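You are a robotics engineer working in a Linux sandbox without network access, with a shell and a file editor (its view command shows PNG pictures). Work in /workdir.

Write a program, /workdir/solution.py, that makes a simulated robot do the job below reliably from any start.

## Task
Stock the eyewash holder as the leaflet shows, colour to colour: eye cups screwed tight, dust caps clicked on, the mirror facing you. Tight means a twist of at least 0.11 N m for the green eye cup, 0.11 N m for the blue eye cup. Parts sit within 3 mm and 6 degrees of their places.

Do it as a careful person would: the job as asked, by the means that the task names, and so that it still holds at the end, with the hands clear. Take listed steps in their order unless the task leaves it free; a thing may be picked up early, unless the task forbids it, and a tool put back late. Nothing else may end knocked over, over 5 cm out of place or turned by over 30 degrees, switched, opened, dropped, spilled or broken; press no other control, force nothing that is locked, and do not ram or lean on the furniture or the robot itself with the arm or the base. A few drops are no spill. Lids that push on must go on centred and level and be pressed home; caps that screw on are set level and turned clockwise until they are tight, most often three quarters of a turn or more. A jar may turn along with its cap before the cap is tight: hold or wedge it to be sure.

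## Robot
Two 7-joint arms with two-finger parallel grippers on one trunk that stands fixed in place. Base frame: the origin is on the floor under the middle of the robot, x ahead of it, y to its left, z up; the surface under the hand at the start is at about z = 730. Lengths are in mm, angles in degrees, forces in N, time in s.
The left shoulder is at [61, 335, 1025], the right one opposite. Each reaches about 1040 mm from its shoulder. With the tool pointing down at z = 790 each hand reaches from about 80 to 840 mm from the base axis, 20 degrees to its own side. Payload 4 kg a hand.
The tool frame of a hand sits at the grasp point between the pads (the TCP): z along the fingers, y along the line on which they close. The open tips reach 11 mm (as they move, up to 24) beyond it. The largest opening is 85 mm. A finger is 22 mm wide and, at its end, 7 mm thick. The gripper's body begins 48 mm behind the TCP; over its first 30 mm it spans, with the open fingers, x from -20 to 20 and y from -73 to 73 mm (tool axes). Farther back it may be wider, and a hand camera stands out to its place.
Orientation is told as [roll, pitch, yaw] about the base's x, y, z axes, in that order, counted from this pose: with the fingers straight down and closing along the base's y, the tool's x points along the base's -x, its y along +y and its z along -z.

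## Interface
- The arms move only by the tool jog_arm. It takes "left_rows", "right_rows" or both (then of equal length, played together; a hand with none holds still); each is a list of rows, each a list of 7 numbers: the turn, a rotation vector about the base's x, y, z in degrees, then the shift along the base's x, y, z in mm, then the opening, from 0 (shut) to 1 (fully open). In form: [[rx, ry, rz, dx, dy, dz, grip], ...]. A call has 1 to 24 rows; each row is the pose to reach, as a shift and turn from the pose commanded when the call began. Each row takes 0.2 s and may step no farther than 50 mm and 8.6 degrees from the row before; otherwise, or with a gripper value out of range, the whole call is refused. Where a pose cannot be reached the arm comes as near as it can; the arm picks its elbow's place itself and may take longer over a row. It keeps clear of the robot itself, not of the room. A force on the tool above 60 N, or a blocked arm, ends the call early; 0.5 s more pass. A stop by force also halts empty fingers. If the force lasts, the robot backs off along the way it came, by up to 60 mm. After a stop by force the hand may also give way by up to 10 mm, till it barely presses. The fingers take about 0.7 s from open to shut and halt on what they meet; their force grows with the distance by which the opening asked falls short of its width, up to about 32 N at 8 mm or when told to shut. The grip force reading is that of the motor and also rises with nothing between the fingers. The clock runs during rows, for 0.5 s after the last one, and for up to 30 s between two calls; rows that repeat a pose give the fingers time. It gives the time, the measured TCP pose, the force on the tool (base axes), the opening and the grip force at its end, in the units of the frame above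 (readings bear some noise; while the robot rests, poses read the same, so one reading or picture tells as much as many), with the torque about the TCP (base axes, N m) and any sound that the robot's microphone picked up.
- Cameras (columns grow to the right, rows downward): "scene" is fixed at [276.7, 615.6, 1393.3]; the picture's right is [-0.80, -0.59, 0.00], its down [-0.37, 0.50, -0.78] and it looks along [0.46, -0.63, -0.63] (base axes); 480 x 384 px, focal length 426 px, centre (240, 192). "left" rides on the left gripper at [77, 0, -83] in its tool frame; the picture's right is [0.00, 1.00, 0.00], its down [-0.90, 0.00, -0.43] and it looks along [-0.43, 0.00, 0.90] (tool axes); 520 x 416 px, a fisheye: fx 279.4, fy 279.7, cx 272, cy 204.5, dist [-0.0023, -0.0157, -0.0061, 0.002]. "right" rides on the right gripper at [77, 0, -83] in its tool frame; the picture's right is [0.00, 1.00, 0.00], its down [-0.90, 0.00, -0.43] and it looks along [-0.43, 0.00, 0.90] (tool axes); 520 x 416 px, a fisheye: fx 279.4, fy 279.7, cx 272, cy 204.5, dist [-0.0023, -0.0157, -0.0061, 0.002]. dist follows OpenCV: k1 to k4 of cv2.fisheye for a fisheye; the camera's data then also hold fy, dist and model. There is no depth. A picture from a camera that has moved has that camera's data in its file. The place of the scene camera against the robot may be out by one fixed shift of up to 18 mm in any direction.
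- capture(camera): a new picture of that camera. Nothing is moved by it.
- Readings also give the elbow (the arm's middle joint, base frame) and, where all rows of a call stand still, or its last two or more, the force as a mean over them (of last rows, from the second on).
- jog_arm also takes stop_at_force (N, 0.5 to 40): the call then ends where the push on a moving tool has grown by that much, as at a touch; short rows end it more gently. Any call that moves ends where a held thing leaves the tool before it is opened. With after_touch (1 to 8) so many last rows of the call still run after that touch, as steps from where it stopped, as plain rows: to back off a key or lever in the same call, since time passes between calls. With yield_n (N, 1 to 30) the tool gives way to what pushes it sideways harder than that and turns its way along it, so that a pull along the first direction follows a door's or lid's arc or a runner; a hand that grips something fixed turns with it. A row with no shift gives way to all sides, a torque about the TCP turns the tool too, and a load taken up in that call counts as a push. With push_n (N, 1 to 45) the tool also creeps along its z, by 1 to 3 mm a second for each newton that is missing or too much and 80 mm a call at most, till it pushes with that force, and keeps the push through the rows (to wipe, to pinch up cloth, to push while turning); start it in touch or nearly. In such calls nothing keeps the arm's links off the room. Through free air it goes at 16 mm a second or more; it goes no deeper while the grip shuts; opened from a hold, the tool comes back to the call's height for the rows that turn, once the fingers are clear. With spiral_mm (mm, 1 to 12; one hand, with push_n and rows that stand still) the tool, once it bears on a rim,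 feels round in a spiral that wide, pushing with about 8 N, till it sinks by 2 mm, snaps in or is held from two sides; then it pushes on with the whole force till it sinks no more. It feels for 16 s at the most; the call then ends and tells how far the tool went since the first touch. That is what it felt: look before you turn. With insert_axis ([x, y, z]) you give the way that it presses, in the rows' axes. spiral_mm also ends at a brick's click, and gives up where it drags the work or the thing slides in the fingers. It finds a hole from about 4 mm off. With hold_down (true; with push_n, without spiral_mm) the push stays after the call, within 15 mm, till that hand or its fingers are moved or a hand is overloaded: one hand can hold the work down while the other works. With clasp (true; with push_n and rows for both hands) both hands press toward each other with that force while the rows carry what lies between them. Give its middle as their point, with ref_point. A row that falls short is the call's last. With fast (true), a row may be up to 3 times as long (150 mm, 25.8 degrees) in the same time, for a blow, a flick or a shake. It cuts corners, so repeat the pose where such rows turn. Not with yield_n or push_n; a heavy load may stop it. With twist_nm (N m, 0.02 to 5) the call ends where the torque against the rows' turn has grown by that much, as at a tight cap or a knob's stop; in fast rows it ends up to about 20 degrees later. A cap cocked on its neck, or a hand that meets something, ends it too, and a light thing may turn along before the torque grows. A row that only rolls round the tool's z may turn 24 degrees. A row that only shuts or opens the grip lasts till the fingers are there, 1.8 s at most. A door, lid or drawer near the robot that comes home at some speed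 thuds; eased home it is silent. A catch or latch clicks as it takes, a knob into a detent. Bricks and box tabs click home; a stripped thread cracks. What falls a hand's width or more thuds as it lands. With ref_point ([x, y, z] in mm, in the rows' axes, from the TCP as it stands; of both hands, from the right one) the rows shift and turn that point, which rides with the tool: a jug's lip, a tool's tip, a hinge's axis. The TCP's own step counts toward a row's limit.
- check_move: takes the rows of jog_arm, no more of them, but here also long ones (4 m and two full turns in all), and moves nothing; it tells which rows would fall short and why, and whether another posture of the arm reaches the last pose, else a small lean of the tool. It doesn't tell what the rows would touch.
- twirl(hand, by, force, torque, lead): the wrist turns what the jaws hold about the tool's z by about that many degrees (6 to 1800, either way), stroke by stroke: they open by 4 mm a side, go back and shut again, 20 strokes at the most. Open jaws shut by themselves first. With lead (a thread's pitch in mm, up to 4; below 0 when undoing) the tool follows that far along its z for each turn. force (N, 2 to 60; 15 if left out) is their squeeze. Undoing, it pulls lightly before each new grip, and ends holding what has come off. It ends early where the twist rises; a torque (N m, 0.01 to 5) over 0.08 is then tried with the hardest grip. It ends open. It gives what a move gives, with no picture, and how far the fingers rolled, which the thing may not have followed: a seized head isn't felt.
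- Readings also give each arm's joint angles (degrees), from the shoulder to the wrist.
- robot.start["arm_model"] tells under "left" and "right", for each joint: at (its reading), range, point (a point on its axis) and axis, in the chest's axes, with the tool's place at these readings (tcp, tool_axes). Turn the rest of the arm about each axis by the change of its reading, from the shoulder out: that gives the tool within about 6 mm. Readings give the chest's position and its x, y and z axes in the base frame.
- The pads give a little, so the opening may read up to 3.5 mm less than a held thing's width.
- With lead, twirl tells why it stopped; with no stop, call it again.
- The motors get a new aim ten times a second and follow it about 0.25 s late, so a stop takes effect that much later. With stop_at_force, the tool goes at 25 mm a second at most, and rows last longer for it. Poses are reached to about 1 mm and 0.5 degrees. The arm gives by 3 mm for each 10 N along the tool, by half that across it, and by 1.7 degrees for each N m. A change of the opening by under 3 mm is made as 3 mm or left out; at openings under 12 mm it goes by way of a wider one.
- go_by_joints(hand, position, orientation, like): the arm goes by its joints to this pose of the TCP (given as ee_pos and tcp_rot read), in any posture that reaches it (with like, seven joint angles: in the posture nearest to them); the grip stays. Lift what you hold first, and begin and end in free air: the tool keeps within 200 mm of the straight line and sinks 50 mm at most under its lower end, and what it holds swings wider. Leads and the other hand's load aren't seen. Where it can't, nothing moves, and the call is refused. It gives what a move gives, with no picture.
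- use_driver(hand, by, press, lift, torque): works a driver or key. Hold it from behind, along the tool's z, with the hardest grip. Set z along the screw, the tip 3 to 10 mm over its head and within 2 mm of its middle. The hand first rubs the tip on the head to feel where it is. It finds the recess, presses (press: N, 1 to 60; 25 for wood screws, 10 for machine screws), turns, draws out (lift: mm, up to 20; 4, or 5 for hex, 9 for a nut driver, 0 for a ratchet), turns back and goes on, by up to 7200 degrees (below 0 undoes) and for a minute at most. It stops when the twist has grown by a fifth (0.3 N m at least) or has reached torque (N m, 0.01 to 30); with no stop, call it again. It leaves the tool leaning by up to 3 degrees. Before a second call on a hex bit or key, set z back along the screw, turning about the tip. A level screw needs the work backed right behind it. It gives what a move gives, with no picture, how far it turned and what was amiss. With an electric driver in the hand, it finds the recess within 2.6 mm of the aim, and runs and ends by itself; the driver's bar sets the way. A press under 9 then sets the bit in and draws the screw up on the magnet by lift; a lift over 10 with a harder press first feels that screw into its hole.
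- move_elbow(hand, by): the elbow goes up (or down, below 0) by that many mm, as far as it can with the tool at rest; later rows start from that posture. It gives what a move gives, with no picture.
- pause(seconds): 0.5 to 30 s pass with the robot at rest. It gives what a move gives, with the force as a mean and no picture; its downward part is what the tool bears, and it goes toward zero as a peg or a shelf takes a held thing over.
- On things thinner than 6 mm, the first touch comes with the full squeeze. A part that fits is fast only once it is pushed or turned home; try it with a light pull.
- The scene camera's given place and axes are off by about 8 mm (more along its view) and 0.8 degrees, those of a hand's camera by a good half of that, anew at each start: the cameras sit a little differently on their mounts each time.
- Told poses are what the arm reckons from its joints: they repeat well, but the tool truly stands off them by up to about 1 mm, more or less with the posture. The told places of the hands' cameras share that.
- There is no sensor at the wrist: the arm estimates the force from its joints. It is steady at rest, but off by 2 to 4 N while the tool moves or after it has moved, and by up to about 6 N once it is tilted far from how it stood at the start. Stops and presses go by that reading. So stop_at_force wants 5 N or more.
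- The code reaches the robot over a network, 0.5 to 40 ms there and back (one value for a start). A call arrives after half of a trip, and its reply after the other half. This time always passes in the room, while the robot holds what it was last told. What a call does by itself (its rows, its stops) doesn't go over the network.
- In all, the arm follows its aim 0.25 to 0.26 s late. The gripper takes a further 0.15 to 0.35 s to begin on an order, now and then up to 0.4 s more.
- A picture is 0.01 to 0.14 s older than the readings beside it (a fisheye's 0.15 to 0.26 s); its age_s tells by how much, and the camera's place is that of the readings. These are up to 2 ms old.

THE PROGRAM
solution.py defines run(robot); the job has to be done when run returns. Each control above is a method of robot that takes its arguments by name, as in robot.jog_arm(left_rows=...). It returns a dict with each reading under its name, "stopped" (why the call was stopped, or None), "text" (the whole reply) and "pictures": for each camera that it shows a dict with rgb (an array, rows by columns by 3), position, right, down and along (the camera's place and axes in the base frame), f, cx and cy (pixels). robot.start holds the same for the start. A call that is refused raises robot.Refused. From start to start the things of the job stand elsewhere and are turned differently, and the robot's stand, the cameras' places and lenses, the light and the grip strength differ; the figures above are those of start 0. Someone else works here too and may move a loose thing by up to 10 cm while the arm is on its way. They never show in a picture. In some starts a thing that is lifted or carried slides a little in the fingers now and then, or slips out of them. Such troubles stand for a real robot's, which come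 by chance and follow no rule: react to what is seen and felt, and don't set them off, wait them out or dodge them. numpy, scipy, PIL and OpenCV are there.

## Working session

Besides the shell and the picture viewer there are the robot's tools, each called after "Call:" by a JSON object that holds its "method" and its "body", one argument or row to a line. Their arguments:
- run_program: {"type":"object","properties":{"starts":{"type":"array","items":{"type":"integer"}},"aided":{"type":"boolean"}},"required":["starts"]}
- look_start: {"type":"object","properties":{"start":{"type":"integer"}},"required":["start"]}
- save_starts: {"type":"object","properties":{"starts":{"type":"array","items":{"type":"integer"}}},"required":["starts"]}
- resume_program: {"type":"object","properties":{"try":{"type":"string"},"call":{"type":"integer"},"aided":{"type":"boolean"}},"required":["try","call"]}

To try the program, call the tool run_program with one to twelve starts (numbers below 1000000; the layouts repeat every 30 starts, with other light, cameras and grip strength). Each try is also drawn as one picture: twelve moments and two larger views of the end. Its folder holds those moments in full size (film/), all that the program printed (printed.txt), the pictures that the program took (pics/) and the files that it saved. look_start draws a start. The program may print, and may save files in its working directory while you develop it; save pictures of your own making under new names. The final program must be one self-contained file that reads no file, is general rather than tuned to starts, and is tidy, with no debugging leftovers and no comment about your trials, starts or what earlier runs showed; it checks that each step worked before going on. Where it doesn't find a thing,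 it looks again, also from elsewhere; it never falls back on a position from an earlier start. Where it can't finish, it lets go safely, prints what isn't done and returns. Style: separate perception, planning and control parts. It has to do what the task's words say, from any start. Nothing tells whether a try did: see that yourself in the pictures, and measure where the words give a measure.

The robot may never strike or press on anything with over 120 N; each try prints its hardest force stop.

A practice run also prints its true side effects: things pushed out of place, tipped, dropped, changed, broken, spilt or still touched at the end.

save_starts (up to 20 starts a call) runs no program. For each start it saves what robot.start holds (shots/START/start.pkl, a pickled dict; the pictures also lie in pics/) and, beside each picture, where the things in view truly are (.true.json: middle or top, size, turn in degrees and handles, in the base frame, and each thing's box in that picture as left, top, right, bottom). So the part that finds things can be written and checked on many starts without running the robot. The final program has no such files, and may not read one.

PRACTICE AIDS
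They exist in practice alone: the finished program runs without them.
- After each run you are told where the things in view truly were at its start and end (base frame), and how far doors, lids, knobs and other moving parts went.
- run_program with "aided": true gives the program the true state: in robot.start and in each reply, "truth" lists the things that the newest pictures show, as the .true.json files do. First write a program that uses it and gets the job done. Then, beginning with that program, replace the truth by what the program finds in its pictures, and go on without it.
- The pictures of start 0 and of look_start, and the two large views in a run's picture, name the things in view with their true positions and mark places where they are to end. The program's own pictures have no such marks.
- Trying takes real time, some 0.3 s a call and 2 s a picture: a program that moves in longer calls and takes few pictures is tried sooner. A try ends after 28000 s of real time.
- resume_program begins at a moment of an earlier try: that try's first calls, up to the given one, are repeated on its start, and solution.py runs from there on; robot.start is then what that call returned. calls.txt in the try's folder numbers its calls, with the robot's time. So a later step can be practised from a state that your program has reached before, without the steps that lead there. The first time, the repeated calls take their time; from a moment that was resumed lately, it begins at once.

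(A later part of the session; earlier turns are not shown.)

```bash
cd /workdir && grep -n -m1 -B75 -A22 "does not go in" runs/027_start23/log.txt | cut -c1-230
```

```text
1-[1 t=9 v-1]   posture left
2-[2 t=18 v-1]   posture right
3-[13 t=28 v2] calibrate 3 [ 0.1  0.9  6.3  0.1  0.1 -0.2] misfit 0.08
4-[22 t=38 v5] calibrate 3 [-3.8 -0.6  4.1  0.3  0.5  0.5] misfit 0.08
5-[22 t=38 v5] survey [('holder', [662.0, 58.0], 164, 1.0), ('green bottle', [905.0, 318.0], -90, 0.42), ('blue bottle', [820.0, -116.0], -90, 0.52), ('mirror', [711.0, 371.0], -93, 0.7), ('yellow pod', [608.0, -355.0], -88, 0.62)
6-[25 t=53 v6]   follow holder True score 0.70 sight 0.85 [661.8  58.7 730. ] d [-0.5  0.4] yaw 164.2
7-[28 t=58 v6]   feel left False target [645.5  -0.3 835.5] at [646.3  -0.4 835.9] F [1.5, -0.4, 1.6]
8-[29 t=59 v6]   grip left 0.0 -> 8.1
9-[32 t=69 v6]   feel left False target [640.9  10.  832.5] at [642.2  10.6 835.9] F [2.7, 1.3, -2.9]
10-[33 t=72 v6]   grip left 34 -> 33.6
11-[37 t=77 v7]   follow holder True score 0.80 sight 0.94 [581.5  10.2 730. ] d [1.4 1.3] yaw -90.2
12-[37 t=77 v7] choose green bottle [905.5 318.4 730. ] Transfer(hand='left', pitch=30, take=75, put=90, cost=4.12416797124221)
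13-[40 t=82 v8]   follow green bottle True score 0.58 sight 1.00 [904.7 318.  730. ] d [-0.8 -0.4] yaw -90.0
14-[42 t=87 v8]   feel left False target [903.9 318.2 814.5] at [903.9 318.  814. ] F [1.8, -0.1, 2.1]
15-[48 t=92 v9]   bring miss [-0.7  0.2] cmd-meas [-0.2  0.2  0.1]
16-[49 t=93 v9]   grip left 0.0 -> 50.4
17-[53 t=100 v10]   TRUE green eyewash bottle off(tool) [-10.3  -0.6  18.2] dz -20.9 tilt 0 w 50.1
18-[53 t=100 v10]   follow holder True score 0.70 sight 0.44 [581.4   9.8 730. ] d [-0.  -0.4] yaw -90.3
19-[53 t=100 v10]   inhand True
20-[56 t=103 v11]   TRUE green eyewash bottle off(tool) [-10.4  -0.5  18. ] dz -20.8 tilt 1 w 50.1
21-[56 t=103 v11]   follow holder True score 0.67 sight 0.33 [580.9   9.9 730. ] d [-0.6  0. ] yaw -90.2
22-[56 t=103 v11]   inhand True
23-[61 t=108 v11]   bring miss [-0.2  0.2] cmd-meas [-0.6  0.4  0.1]
24-[62 t=110 v11]   feel left True target [597.  122.1 816.4] at [597.9 121.8 843.4] F [1.9, 2.2, 2.1]
25-[66 t=114 v12]   TRUE green eyewash bottle off(tool) [-9.6 -0.  18.1] dz -20.5 tilt 0 w 50.1
26-[66 t=114 v12]   follow holder True score 0.69 sight 0.36 [580.8   9.8 730. ] d [-0.1 -0.1] yaw -90.2
27-[66 t=114 v12]   inhand True
28-[69 t=117 v12]   bring miss [-0.1 -0.2] cmd-meas [ 0.3 -0.5  0.3]
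29-[70 t=119 v12]   feel left True target [596.3 121.2 816.4] at [596.8 121.3 843.1] F [3.6, 0.7, 2.1]
30-[75 t=124 v13]   TRUE green eyewash bottle off(tool) [-9.8 -0.3 18. ] dz -20.5 tilt 1 w 50.1
31-[75 t=124 v13]   follow holder True score 0.66 sight 0.35 [580.9   9.6 730. ] d [ 0.1 -0.2] yaw -90.1
32-[75 t=124 v13]   inhand True
33-[80 t=129 v13]   bring miss [-0.  -0.7] cmd-meas [-0.5 -0.4  0.5]
34-[81 t=131 v13]   feel left True target [597.9 121.8 816.4] at [598.6 122.3 843.2] F [0.6, -0.1, -0.4]
35-[85 t=135 v14]   TRUE green eyewash bottle off(tool) [-10.2  -0.3  18. ] dz -20.7 tilt 0 w 49.5
36-[85 t=135 v14]   follow holder True score 0.67 sight 0.37 [581.    9.8 730. ] d [0.1 0.1] yaw -90.1
37-[85 t=135 v14]   inhand True
38-[89 t=139 v14]   bring miss [-0.1  0.2] cmd-meas [0.3 0.8 0.2]
39-[90 t=141 v14]   feel left True target [598.2 124.3 816.4] at [598.2 123.2 842.9] F [-0.1, -1.1, 1.6]
40-[94 t=146 v15]   TRUE green eyewash bottle off(tool) [-9.9  0.1 17.5] dz -20.1 tilt 0 w 49.5
41-[94 t=146 v15]   follow holder True score 0.67 sight 0.35 [580.8  10.  730. ] d [-0.3  0.3] yaw -90.2
42-[94 t=146 v15]   inhand True
43-[99 t=151 v15]   bring miss [ 0.4 -0. ] cmd-meas [ 0.6 -1.   0.3]
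44-[100 t=153 v15]   feel left True target [597.7 119.4 816.4] at [597.5 120.3 843.2] F [0.6, -0.2, -1.8]
45:[101 t=154 v15] PRINT green bottle: it does not go in.
46-[102 t=156 v15]   feel left False target [597.5 120.3 917.5] at [597.7 120.5 916.9] F [1.4, 0.6, -0.6]
47-[107 t=163 v15]   bring miss [-0.3 -0.5] cmd-meas [-0.  -0.3  1.2]
48-[108 t=164 v15]   feel left True target [733.9 120.  799.4] at [734.6 120.3 831.3] F [3.4, 0.4, -0.4]
49-[109 t=166 v15]   grip left 66 -> 66.0
50-[156 t=224 v29] survey [('holder', [581.0, 11.0], -90, 1.0), ('blue bottle', [820.0, -116.0], -90, 0.52), ('mirror', [711.0, 371.0], -93, 0.7), ('yellow pod', [608.0, -355.0], -88, 0.62), ('yellow pod', [557.0, -307.0], -88, 0.
51-[156 t=224 v29] PRINT green bottle: none is to be seen.
52-[205 t=286 v43] survey [('holder', [582.0, 11.0], -90, 1.0), ('blue bottle', [820.0, -116.0], -90, 0.52), ('mirror', [711.0, 371.0], -93, 0.7), ('yellow pod', [608.0, -355.0], -88, 0.62), ('yellow pod', [557.0, -307.0], -88, 0.
53-[205 t=286 v43] PRINT green bottle: none is to be seen.
54-[251 t=347 v57] survey [('holder', [581.0, 11.0], -90, 1.0), ('blue bottle', [820.0, -116.0], -90, 0.52), ('mirror', [711.0, 371.0], -93, 0.7), ('yellow pod', [608.0, -355.0], -88, 0.62), ('yellow pod', [557.0, -307.0], -88, 0.
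55-[251 t=347 v57] choose blue bottle [ 820.5 -116.5  730. ] Transfer(hand='right', pitch=30, take=105, put=90, cost=4.124914585427675)
56-[255 t=358 v58]   follow blue bottle True score 0.54 sight 1.00 [ 820.2 -115.8  730. ] d [-0.3  0.7] yaw -90.0
57-[257 t=362 v58]   feel right False target [ 819.4 -116.   814.5] at [ 819.8 -115.3  813.3] F [0.5, 0.6, 1.6]
58-[262 t=366 v59]   bring miss [ 0.1 -0.2] cmd-meas [-0.1 -1.1  1.2]
59-[263 t=368 v59]   grip right 0.0 -> 50.4
60-[268 t=374 v60]   TRUE blue eyewash bottle off(tool) [-1.   0.2  1. ] dz -1.4 tilt 0 w 50.4
61-[268 t=374 v60]   follow holder True score 0.45 sight 0.47 [581.   11.2 730. ] d [-0.  -0.2] yaw -89.9
62-[268 t=374 v60]   inhand True
63-[271 t=377 v61]   TRUE blue eyewash bottle off(tool) [-1.   0.6  1.5] dz -1.8 tilt 0 w 50.4
64-[271 t=377 v61]   follow holder True score 0.43 sight 0.43 [580.4  11.  730. ] d [-0.7 -0.2] yaw -90.0
65-[271 t=377 v61]   inhand True
66-[276 t=382 v61]   bring miss [ 0.5 -0.1] cmd-meas [-0.4 -0.5 -1.1]
67-[277 t=384 v61]   feel right True target [ 595.2 -101.5  815.3] at [ 595.9 -100.6  822.2] F [0.1, 1.0, -1.2]
```

View /workdir/runs/027_start23/film.png

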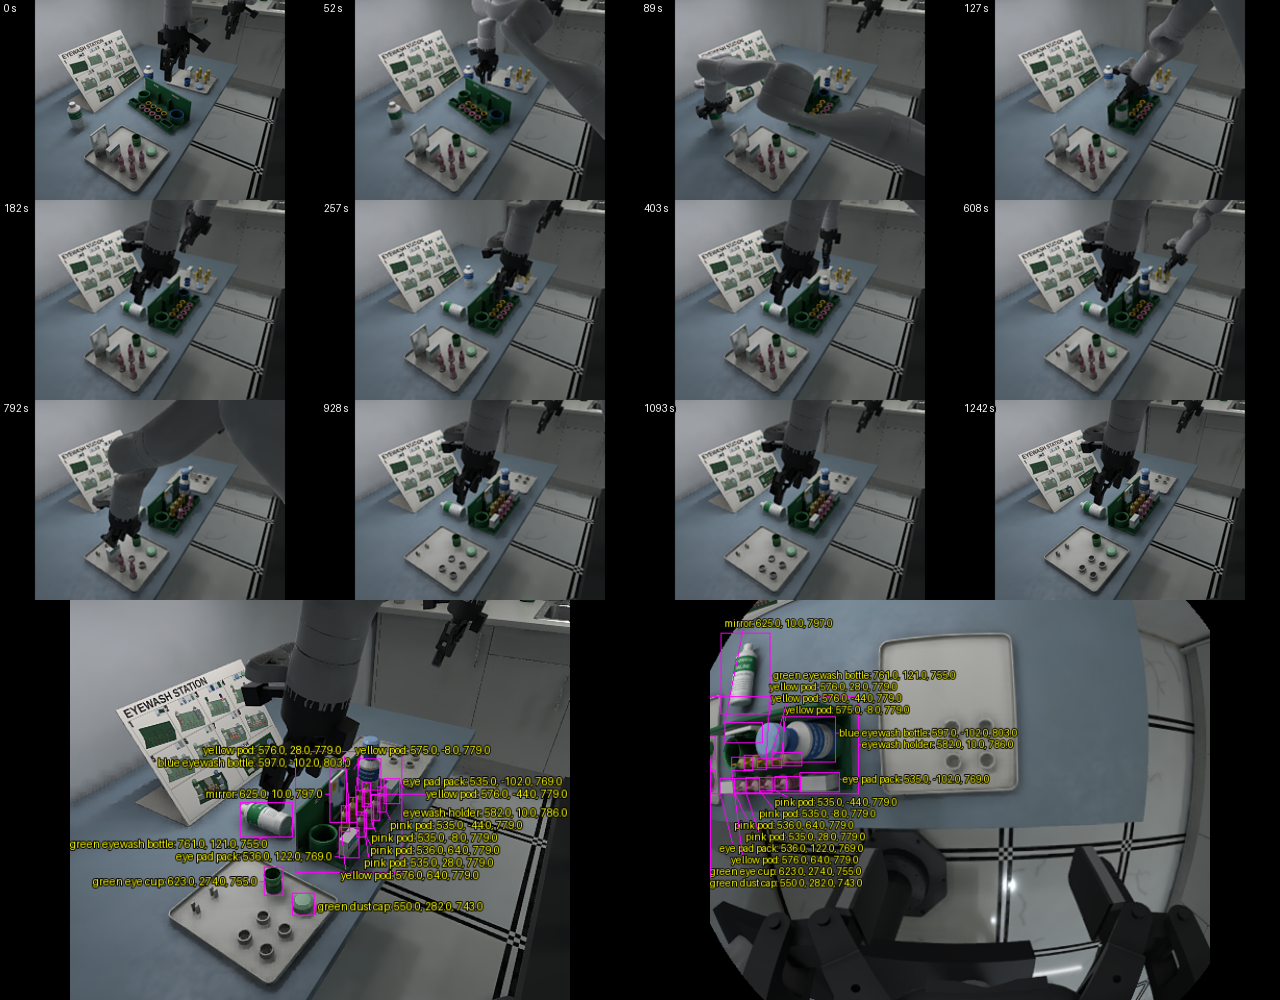

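```bash
cd /workdir && cat src/a_geometry.py src/b_models.py
```

```text
"""Stock an eyewash holder with two arms.

The holder is first turned to face the robot.  Then, in the leaflet's order, come the bottles,
the eye cups, the dust caps, the mirror, the yellow pods, the pink pods and the eye pad packs.

Parts of this file: geometry, models, perception, planning, control, and the job itself.
Lengths are in mm, angles in degrees, forces in N.
"""
import itertools
import math
from collections import Counter
from contextlib import suppress
from dataclasses import dataclass, field, replace
from functools import cached_property, lru_cache

import cv2
import numpy as np
from scipy.optimize import least_squares
from scipy.spatial.transform import Rotation

# ======================================================================================
# Geometry
# ======================================================================================

TABLE = 730.0
UP = np.array([0.0, 0.0, 1.0])
FINGERS_DOWN = np.diag([-1.0, 1.0, -1.0])
SIDE = {"left": 1, "right": -1}


class Trouble(Exception):
    """A step did not work out."""


def vec(*values):
    return np.array(values, float)


def unit(v):
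    return v / (np.linalg.norm(v, axis=-1, keepdims=True) + 1e-12)


def wrap(angle, period=360.0):
    return (angle + period / 2) % period - period / 2


def ramp(values, zero, one):
    return np.clip((values - zero) / (one - zero), 0, 1)


def about_z(angle):
    c, s = math.cos(math.radians(angle)), math.sin(math.radians(angle))
    return np.array([[c, -s, 0], [s, c, 0], [0, 0, 1.0]])


def about_y(angle):
    c, s = math.cos(math.radians(angle)), math.sin(math.radians(angle))
    return np.array([[c, 0, s], [0, 1.0, 0], [-s, 0, c]])


def turned_by(vector):
    return cv2.Rodrigues(np.radians(np.asarray(vector, float)))[0]


def turn_vector(matrix):
    return Rotation.from_matrix(matrix).as_rotvec(degrees=True)


@dataclass(frozen=True, eq=False)
class Frame:
    """A place with its axes (the columns of `axes`)."""
    origin: np.ndarray
    axes: np.ndarray

    @staticmethod
    def upright(x, y, z, yaw=0.0):
        return Frame(vec(x, y, z), about_z(yaw))

    def __matmul__(self, other):
        return Frame(self.out(other.origin), self.axes @ other.axes)

    def inverse(self):
        return Frame(-self.origin @ self.axes, self.axes.T)

    def out(self, points):
        return np.asarray(points) @ self.axes.T + self.origin

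    def into(self, points):
        return (np.asarray(points) - self.origin) @ self.axes

    def shifted(self, shift):
        return Frame(self.origin + shift, self.axes)

    @property
    def yaw(self):
        return math.degrees(math.atan2(self.axes[1, 0], self.axes[0, 0]))

    @property
    def tilt(self):
        return math.degrees(math.acos(min(1.0, self.axes[2, 2])))


@dataclass(frozen=True, eq=False)
class Pose:
    """A pose of a hand.  The fingers lean by `pitch` from straight down toward `heading`.

    With `spin` 0 the camera is on the upper, leading side; with +-180 it is underneath.
    """
    position: np.ndarray
    heading: float = 0.0
    pitch: float = 0.0
    spin: float = 0.0

    @property
    def axes(self):
        return about_z(self.heading) @ about_y(-self.pitch) @ about_z(180 + self.spin) @ FINGERS_DOWN

    @property
    def frame(self):
        return Frame(self.position, self.axes)

    def at(self, position):
        return replace(self, position=np.array(position, float))

    def shifted(self, shift):
        return self.at(self.position + shift)

    def raised(self, height):
        return self.shifted(UP * height)

    def backed(self, distance):
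        return self.shifted(-self.axes[:, 2] * distance)

    def toward(self, other, share):
        def mix(a, b):
            return a + (b - a) * share
        return Pose(mix(self.position, other.position), mix(self.heading, other.heading),
                    mix(self.pitch, other.pitch), mix(self.spin, other.spin))

    def gap(self, other):
        """Distance and (at most) the angle on the way to another pose."""
        angle = math.hypot(abs(other.heading - self.heading) + abs(other.spin - self.spin),
                           other.pitch - self.pitch)
        return float(np.linalg.norm(other.position - self.position)), angle


UPPER_ARM, FOREARM, WRIST_TO_TCP = 420.8, 314.4, 309.5


def shoulder(hand):
    return vec(60, 330 * SIDE[hand], 1025)


def arm_joints(hand, pose, swivel=20.0):
    """Joint angles for a pose with the elbow up and a little out, or None if out of reach."""
    side, axes = SIDE[hand], pose.axes
    to_wrist = pose.position - WRIST_TO_TCP * axes[:, 2] - shoulder(hand)
    span = np.linalg.norm(to_wrist)
    if not UPPER_ARM - FOREARM < span < UPPER_ARM + FOREARM:
        return None
    along = to_wrist / span
    above = unit(UP - along[2] * along)
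    outward = np.cross(above, along) * side
    foot = (UPPER_ARM ** 2 - FOREARM ** 2 + span ** 2) / (2 * span)
    lift = math.cos(math.radians(swivel)) * above + math.sin(math.radians(swivel)) * outward
    elbow = along * foot + math.sqrt(UPPER_ARM ** 2 - foot ** 2) * lift
    upper, fore = elbow / UPPER_ARM, (to_wrist - elbow) / FOREARM
    hinge = unit(np.cross(upper, fore))
    at_elbow = np.column_stack([np.cross(hinge, upper), hinge, upper])
    bend = math.degrees(math.acos(upper @ fore))
    at_wrist = (at_elbow @ about_y(bend)).T @ axes @ about_z(180)
    angles = np.r_[_zyz(at_elbow), bend, _zyz(at_wrist)]
    return angles * [-side, 1, side, 1, side, 1, side]


def _zyz(m):
    return np.degrees([math.atan2(m[1, 2], m[0, 2]), math.acos(np.clip(m[2, 2], -1, 1)),
                       math.atan2(m[2, 1], -m[2, 0])])


# ======================================================================================
# Models: the shapes of the parts, of the holder and of the gripper
# ======================================================================================

class Solid:
    """A convex body between two polygons, perhaps with a bore right through it."""

    def __init__(self, bottom, top, colour=None, bore=None, traced=True):
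        self.bottom, self.top, self.colour, self.bore, self.traced = bottom, top, colour, bore, traced
        corners = np.vstack([bottom, top])
        self.low, self.high = corners.min(0), corners.max(0)
        ahead = np.roll(bottom, -1, 0) - bottom
        normals = unit(np.vstack([np.cross(ahead, top - bottom), np.cross(ahead[0], ahead[1]),
                                  np.cross(ahead[0], ahead[1])]))
        anchors = np.vstack([bottom, bottom[0], top[0]])
        self.normals = normals * np.sign(((anchors - corners.mean(0)) * normals).sum(1))[:, None]
        self.offsets = (self.normals * anchors).sum(1)

    def distance(self, points):
        """Distance to the body (a little short of it off a corner), below 0 inside."""
        outside = (points @ self.normals.T - self.offsets).max(-1)
        if self.bore is None:
            return outside
        return np.maximum(outside, -(points @ self.bore.normals[:-2].T - self.bore.offsets[:-2]).max(-1))

    def entry(self, eye, rays):
        """How far each ray goes before it meets the body, and the normal of the face it meets."""
        enter, leave, face_in, _ = _span(self.normals, self.offsets, eye, rays)
        normal = self.normals[face_in]
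        if self.bore is not None:
            bore_in, bore_out, _, face_out = _span(self.bore.normals[:-2], self.bore.offsets[:-2], eye, rays)
            through = (bore_in < enter) & (enter < bore_out)
            enter = np.where(through, bore_out, enter)
            normal = np.where(through[:, None], -self.bore.normals[face_out], normal)
        return np.where((enter < leave) & (enter > 0), enter, np.inf), normal

    def edges(self, eye):
        """Both ends of every edge that could show from the eye."""
        facing = self.normals[:-2] @ eye > self.offsets[:-2]
        shows = (facing != np.roll(facing, 1)) | (len(facing) == 4)
        rims = [self.bottom, self.top] + ([self.bore.bottom, self.bore.top] if self.bore else [])
        return (np.vstack(rims + [self.bottom[shows]]),
                np.vstack([np.roll(rim, -1, 0) for rim in rims] + [self.top[shows]]))

    def skin(self, spacing):
        """Points all over the outside, with their normals."""
        def steps(length):
            return np.linspace(0, 1, max(2, math.ceil(length / spacing) + 1))
        points, normals = [], []
        count = len(self.bottom)
        girth = np.linalg.norm(self.top[1] - self.top[0])
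        for i in range(0, count, 1 if count == 4 else max(1, min(4, int(spacing / girth)))):
            j = (i + 1) % count
            for across in steps(np.linalg.norm(self.top[j] - self.top[i]))[:-1]:
                a = self.bottom[i] + across * (self.bottom[j] - self.bottom[i])
                b = self.top[i] + across * (self.top[j] - self.top[i])
                rows = [(a, b, i)]
                for rim, end, face in ((self.bottom, a, -2), (self.top, b, -1)):
                    inner = rim.mean(0) if self.bore is None else (
                        self.bore.bottom if face == -2 else self.bore.top)[i] + end - rim[i]
                    rows.append((end + 0.25 * (inner - end), end + 0.75 * (inner - end), face))
                for start, end, face in rows:
                    line = start + np.outer(steps(np.linalg.norm(end - start)), end - start)
                    points.append(line)
                    normals.append(np.tile(self.normals[face], (len(line), 1)))
        return np.vstack(points), np.vstack(normals)


def _span(normals, offsets, eye, rays):
    """Where rays enter and leave the space inside some planes, and through which of them."""
    rate = rays @ normals.T
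    reach = (offsets - normals @ eye) / np.where(np.abs(rate) < 1e-9, 1e-9, rate)
    going_in = np.where(rate <= -1e-9, reach, -np.inf)
    going_out = np.where(rate > -1e-9, reach, np.inf)
    return going_in.max(1), going_out.min(1), going_in.argmax(1), going_out.argmin(1)


def _circle(x, y, z, radius):
    angles = np.linspace(0, 2 * np.pi, 32, endpoint=False)
    return vec(x, y, z) + radius * 1.003 * np.column_stack([np.cos(angles), np.sin(angles), 0 * angles])


def _oblong(x, y, z):
    return np.array([[x[0], y[0], z], [x[1], y[0], z], [x[1], y[1], z], [x[0], y[1], z]], float)


def drum(z, radius, colour=None, at=(0, 0), bore=None, traced=True):
    """An upright cylinder, or a cone if two radii are given."""
    lower, upper = np.broadcast_to(radius, 2)
    hole = bore and drum(z, bore, at=at)
    return Solid(_circle(*at, z[0], lower), _circle(*at, z[1], upper), colour, hole, traced)


def block(x, y, z, colour=None, wall=None, traced=True):
    x, y = sorted(x), sorted(y)
    hole = wall and block((x[0] + wall, x[1] - wall), (y[0] + wall, y[1] - wall), z)
    return Solid(_oblong(x, y, z[0]), _oblong(x, y, z[1]), colour, hole, traced)


def link(start, end, half_thickness, half_width):
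    """A bar between two points of the y-z plane."""
    start, end = vec(0, *start), vec(0, *end)
    along = unit(end - start)
    across = np.cross(along, vec(1, 0, 0)) * half_thickness
    section = np.array([vec(i * half_width, 0, 0) + j * across for i, j in ((-1, -1), (1, -1), (1, 1), (-1, 1))])
    overhang = along * half_thickness * 0.7
    return Solid(start - overhang + section, end + overhang + section)


class Shape:
    """A rigid thing made of solids."""

    def __init__(self, solids):
        self.solids = solids
        self.low = np.min([s.low for s in solids], 0)
        self.high = np.max([s.high for s in solids], 0)
        self.middle = (self.low + self.high) / 2
        self.radius = np.linalg.norm(self.high - self.low) / 2

    def distance(self, points, limit):
        """The least distance of some points to the shape, at most `limit`."""
        points = points[np.all((points > self.low - limit) & (points < self.high + limit), 1)]
        for solid in self.solids if len(points) else ():
            margin = max(limit, 0.0)
            near = points[np.all((points > solid.low - margin) & (points < solid.high + margin), 1)]
            if len(near):
                limit = min(limit, float(solid.distance(near).min()))
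        return limit

    def cast(self, eye, rays):
        """For each ray: the distance to the first hit, the solid that is hit, and the normal there."""
        depths, normals = zip(*(solid.entry(eye, rays) for solid in self.solids))
        first, each = np.argmin(depths, 0), np.arange(len(rays))
        return np.array(depths)[first, each], first, np.array(normals)[first, each]

    @lru_cache(maxsize=None)
    def skin(self, spacing):
        """Points on the outside with their normals and the numbers of their solids."""
        points, normals = zip(*(solid.skin(spacing) for solid in self.solids))
        owner = np.repeat(np.arange(len(points)), [len(p) for p in points])
        points, normals = np.vstack(points), np.vstack(normals)
        bare = np.min([solid.distance(points + 0.3 * normals) for solid in self.solids], 0) > 0
        return points[bare], normals[bare], owner[bare]


class Kind(Shape):
    """A sort of thing.  Its frame sits in the middle of its foot, with x along its length.

    `period` is the turn after which it looks the same (0 for round things).  `key` tells how to
    spot it: patches, each with its colour, height, length, width and place along y.
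    `creased` marks light things, whose upper faces stand out against their own sides.
    `stand` is the height of the collar or posts that hold it upright on its tray.
    """

    def __init__(self, name, solids, key, period=0, creased=False, stand=0.0):
        super().__init__(solids)
        self.name, self.key, self.period, self.creased, self.stand = name, key, period, creased, stand
        self.height = self.high[2]


def bottle_kind(colour):
    return Kind(f"{colour} bottle", [
        drum((0, 62), 26, "white"), drum((62, 95), 26, colour), drum((95, 102), 26, "white"),
        drum((102, 115), (26, 13), "white"), drum((115, 130), 12, "white")],
        [("bright", 112, 44, 44, 0)], creased=True)


def cup_kind(colour):
    return Kind(f"{colour} eye cup", [
        drum((0, 19), 16, colour, bore=12.5), drum((19, 34), (13, 17.8), colour, bore=(9, 15.5)),
        drum((34, 42), 17.8, colour, bore=15.8)], [(colour, 28, 32, 32, 0)])


def cap_kind(colour):
    return Kind(f"{colour} dust cap", [
        drum((0, 15), 20.7, f"pale {colour}"), drum((15, 19), (20.7, 15.5), f"pale {colour}")],
        [(f"pale {colour}", 12, 38, 38, 0)])


def pod_kind(colour):
    pale = f"pale {colour}"
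    return Kind(f"{colour} pod", [
        drum((0, 35), 9, pale), drum((35, 59), 9, colour), drum((59, 63), 9, pale), drum((63, 71), (9, 4), pale),
        block((-6, 6), (-1.5, 1.5), (71, 82), colour)], [(colour, 58, 18, 18, 0)], stand=14)


BOTTLES = {colour: bottle_kind(colour) for colour in ("green", "blue")}
CUPS = {colour: cup_kind(colour) for colour in ("green", "blue")}
CAPS = {colour: cap_kind(colour) for colour in ("green", "blue")}
PODS = {colour: pod_kind(colour) for colour in ("yellow", "pink")}
PACK = Kind("eye pad pack", [block((-24, 24), (-11, 11), (0, 62), "white")],
            [("bright", 62, 48, 22, 0)], period=180, creased=True)
MIRROR = Kind("mirror", [block((-35, 35), (-3, 3), (0, 118), "white")],
              [("bright", 118, 70, 6, 0)], period=180, creased=True, stand=25)

TRAY_FLOOR = 4.0
TRAY = Kind("tray", [
    block((-102, 102), (-122, 122), (0, TRAY_FLOOR), "white", traced=False),
    block((-104, 104), (-124, 124), (TRAY_FLOOR, 13), "white", wall=4)], [("white", 10, 208, 248, 0)], period=180)

HOLDER_FLOOR = 8.0
WELLS = {"green": (-112, 17), "blue": (112, 17)}
SOCKETS = {colour: [(x, y) for x in (-54, 54, -18, 18)] for colour, y in (("yellow", -5), ("pink", -45))}
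POCKETS = [(-112, -45), (112, -45)]
RAILS = (0, 45)
PLATE = (57.5, 64.3)
SOCKET_RIM, WELL_RIM, POCKET_RIM, RAIL_RIM = 29.4, 46.1, 31.0, 70.0


def holder_kind():
    solids = [block((-149.6, 149.6), (-65, 65), (0, 7.5), "green"), block((-149, 149), PLATE, (7.5, 111), "green")]
    for colour, places in SOCKETS.items():
        for at in places:
            solids += [drum((7.5, 27.4), 13.1, "green", at, bore=9.55, traced=False),
                       drum((27.4, SOCKET_RIM), 13.27, colour, at, bore=9.45)]
    for colour, at in WELLS.items():
        solids += [drum((7.5, 43), 30.9, "green", at, bore=27.1, traced=False),
                   drum((43, WELL_RIM), 31.1, colour, at, bore=27)]
    for x, y in POCKETS:
        solids.append(block((x - 27.9, x + 27.9), (y - 15, y + 15), (7.5, POCKET_RIM), "green", wall=3))
    for side in (-1, 1):
        solids.append(block((side * 30, side * 41), (38, 52), (7.5, RAIL_RIM), "green", traced=False))
    rows = [(colour, SOCKET_RIM, 134, 26, places[0][1]) for colour, places in SOCKETS.items()]
    return Kind("holder", solids, rows, period=360)


HOLDER = holder_kind()

FULL_OPENING, FINGER_WIDTH = 85.0, 22.0
CAMERA_IN_TOOL, CAMERA_AXIS = vec(77, 0, -83), vec(-0.43, 0, 0.903)

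# Straight edges on one side of the fully open gripper, in the tool frame: pad, links and palm.
GRIPPER_EDGES = np.array([
    [(11, 43.87, 5), (11, 43.8, -26)], [(11, 48.92, 5), (11, 48.97, -26)], [(11, 44.8, -26.5), (11, 48.1, -26.54)],
    [(7, 42.46, 10.85), (-7, 42.44, 10.82)], [(-10.88, 42.5, 6), (-10.91, 42.45, -25)],
    [(12.4, 72.67, -43.1), (12.2, 70.91, -58.11)], [(7, 66.11, -33.1), (6.93, 61.56, -31.36)],
    [(9.81, 14.98, -48.25), (9.76, 8.38, -48.23)], [(9.83, 5.86, -48.81), (9.62, 1.56, -49.86)]])


def fingertip(opening):
    """How far the fingertips reach beyond the TCP."""
    return math.sqrt(57.5 ** 2 - (opening / 2 - 5.7) ** 2) - 33


@lru_cache(maxsize=None)
def gripper(opening):
    """The hand in its tool frame, at an opening in whole mm."""
    tip, half = fingertip(opening), opening / 2
    swing = math.radians(45.8 * (1 - opening / 85))
    solids = [block((-15, 15), (-25, 25), (-66, -48)), block((-20, 20), (-42, 42), (-100, -66)),
              drum((-150, -100), 39), drum((-300, -150), 44), block((62, 104), (-16, 16), (-114, -81)),
              block((39, 64), (-6, 6), (-126, -102)), block((40, 86), (-46, 46), (-170, -145)),
              block((-55, -32), (-16, 16), (-120, -82))]
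    for side in (-1, 1):
        knuckle, heel = (side * (half + 7.5), tip - 44.5), (side * (half + 25.5), tip - 51)
        crank = (side * (30.6 + 31.5 * math.cos(swing) + 4.1 * math.sin(swing)),
                 -83.5 + 31.5 * math.sin(swing) - 4.1 * math.cos(swing))
        solids += [block((-11, 11), (side * half, side * (half + 7.5)), (tip - 39, tip)),
                   link((side * 13.2, -77.5), knuckle, 6.3, 19.5), link(knuckle, heel, 6, 13.5),
                   link(heel, crank, 6, 13.5), link(crank, (side * 30.6, -83.5), 7, 8)]
    return Shape(solids)


@dataclass(eq=False)
class Thing:
    """A shape at a place.  From a picture it also has a score and the share of it that was in sight."""
    kind: Shape
    frame: Frame
    score: float = 1.0
    in_sight: float = 1.0

    @property
    def merit(self):
        return self.score * float(ramp(self.in_sight, 0.1, 0.6))

    def apart(self, other):
        return float(np.linalg.norm((self.frame.origin - other.frame.origin)[:2]))

    @property
    def middle(self):
        return self.frame.out(self.kind.middle)

    @property
    def top(self):
        return self.middle[2] + np.abs(self.frame.axes[2]) @ (self.kind.high - self.kind.middle)

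    def depth(self, eye, rays):
        """How far rays from an eye go before they meet the thing."""
        depth = np.full(len(rays), np.inf)
        to_middle = self.middle - eye
        near = to_middle @ to_middle - (rays @ to_middle) ** 2 < self.kind.radius ** 2
        if near.any():
            depth[near] = self.kind.cast(self.frame.into(eye), rays[near] @ self.frame.axes)[0]
        return depth
```

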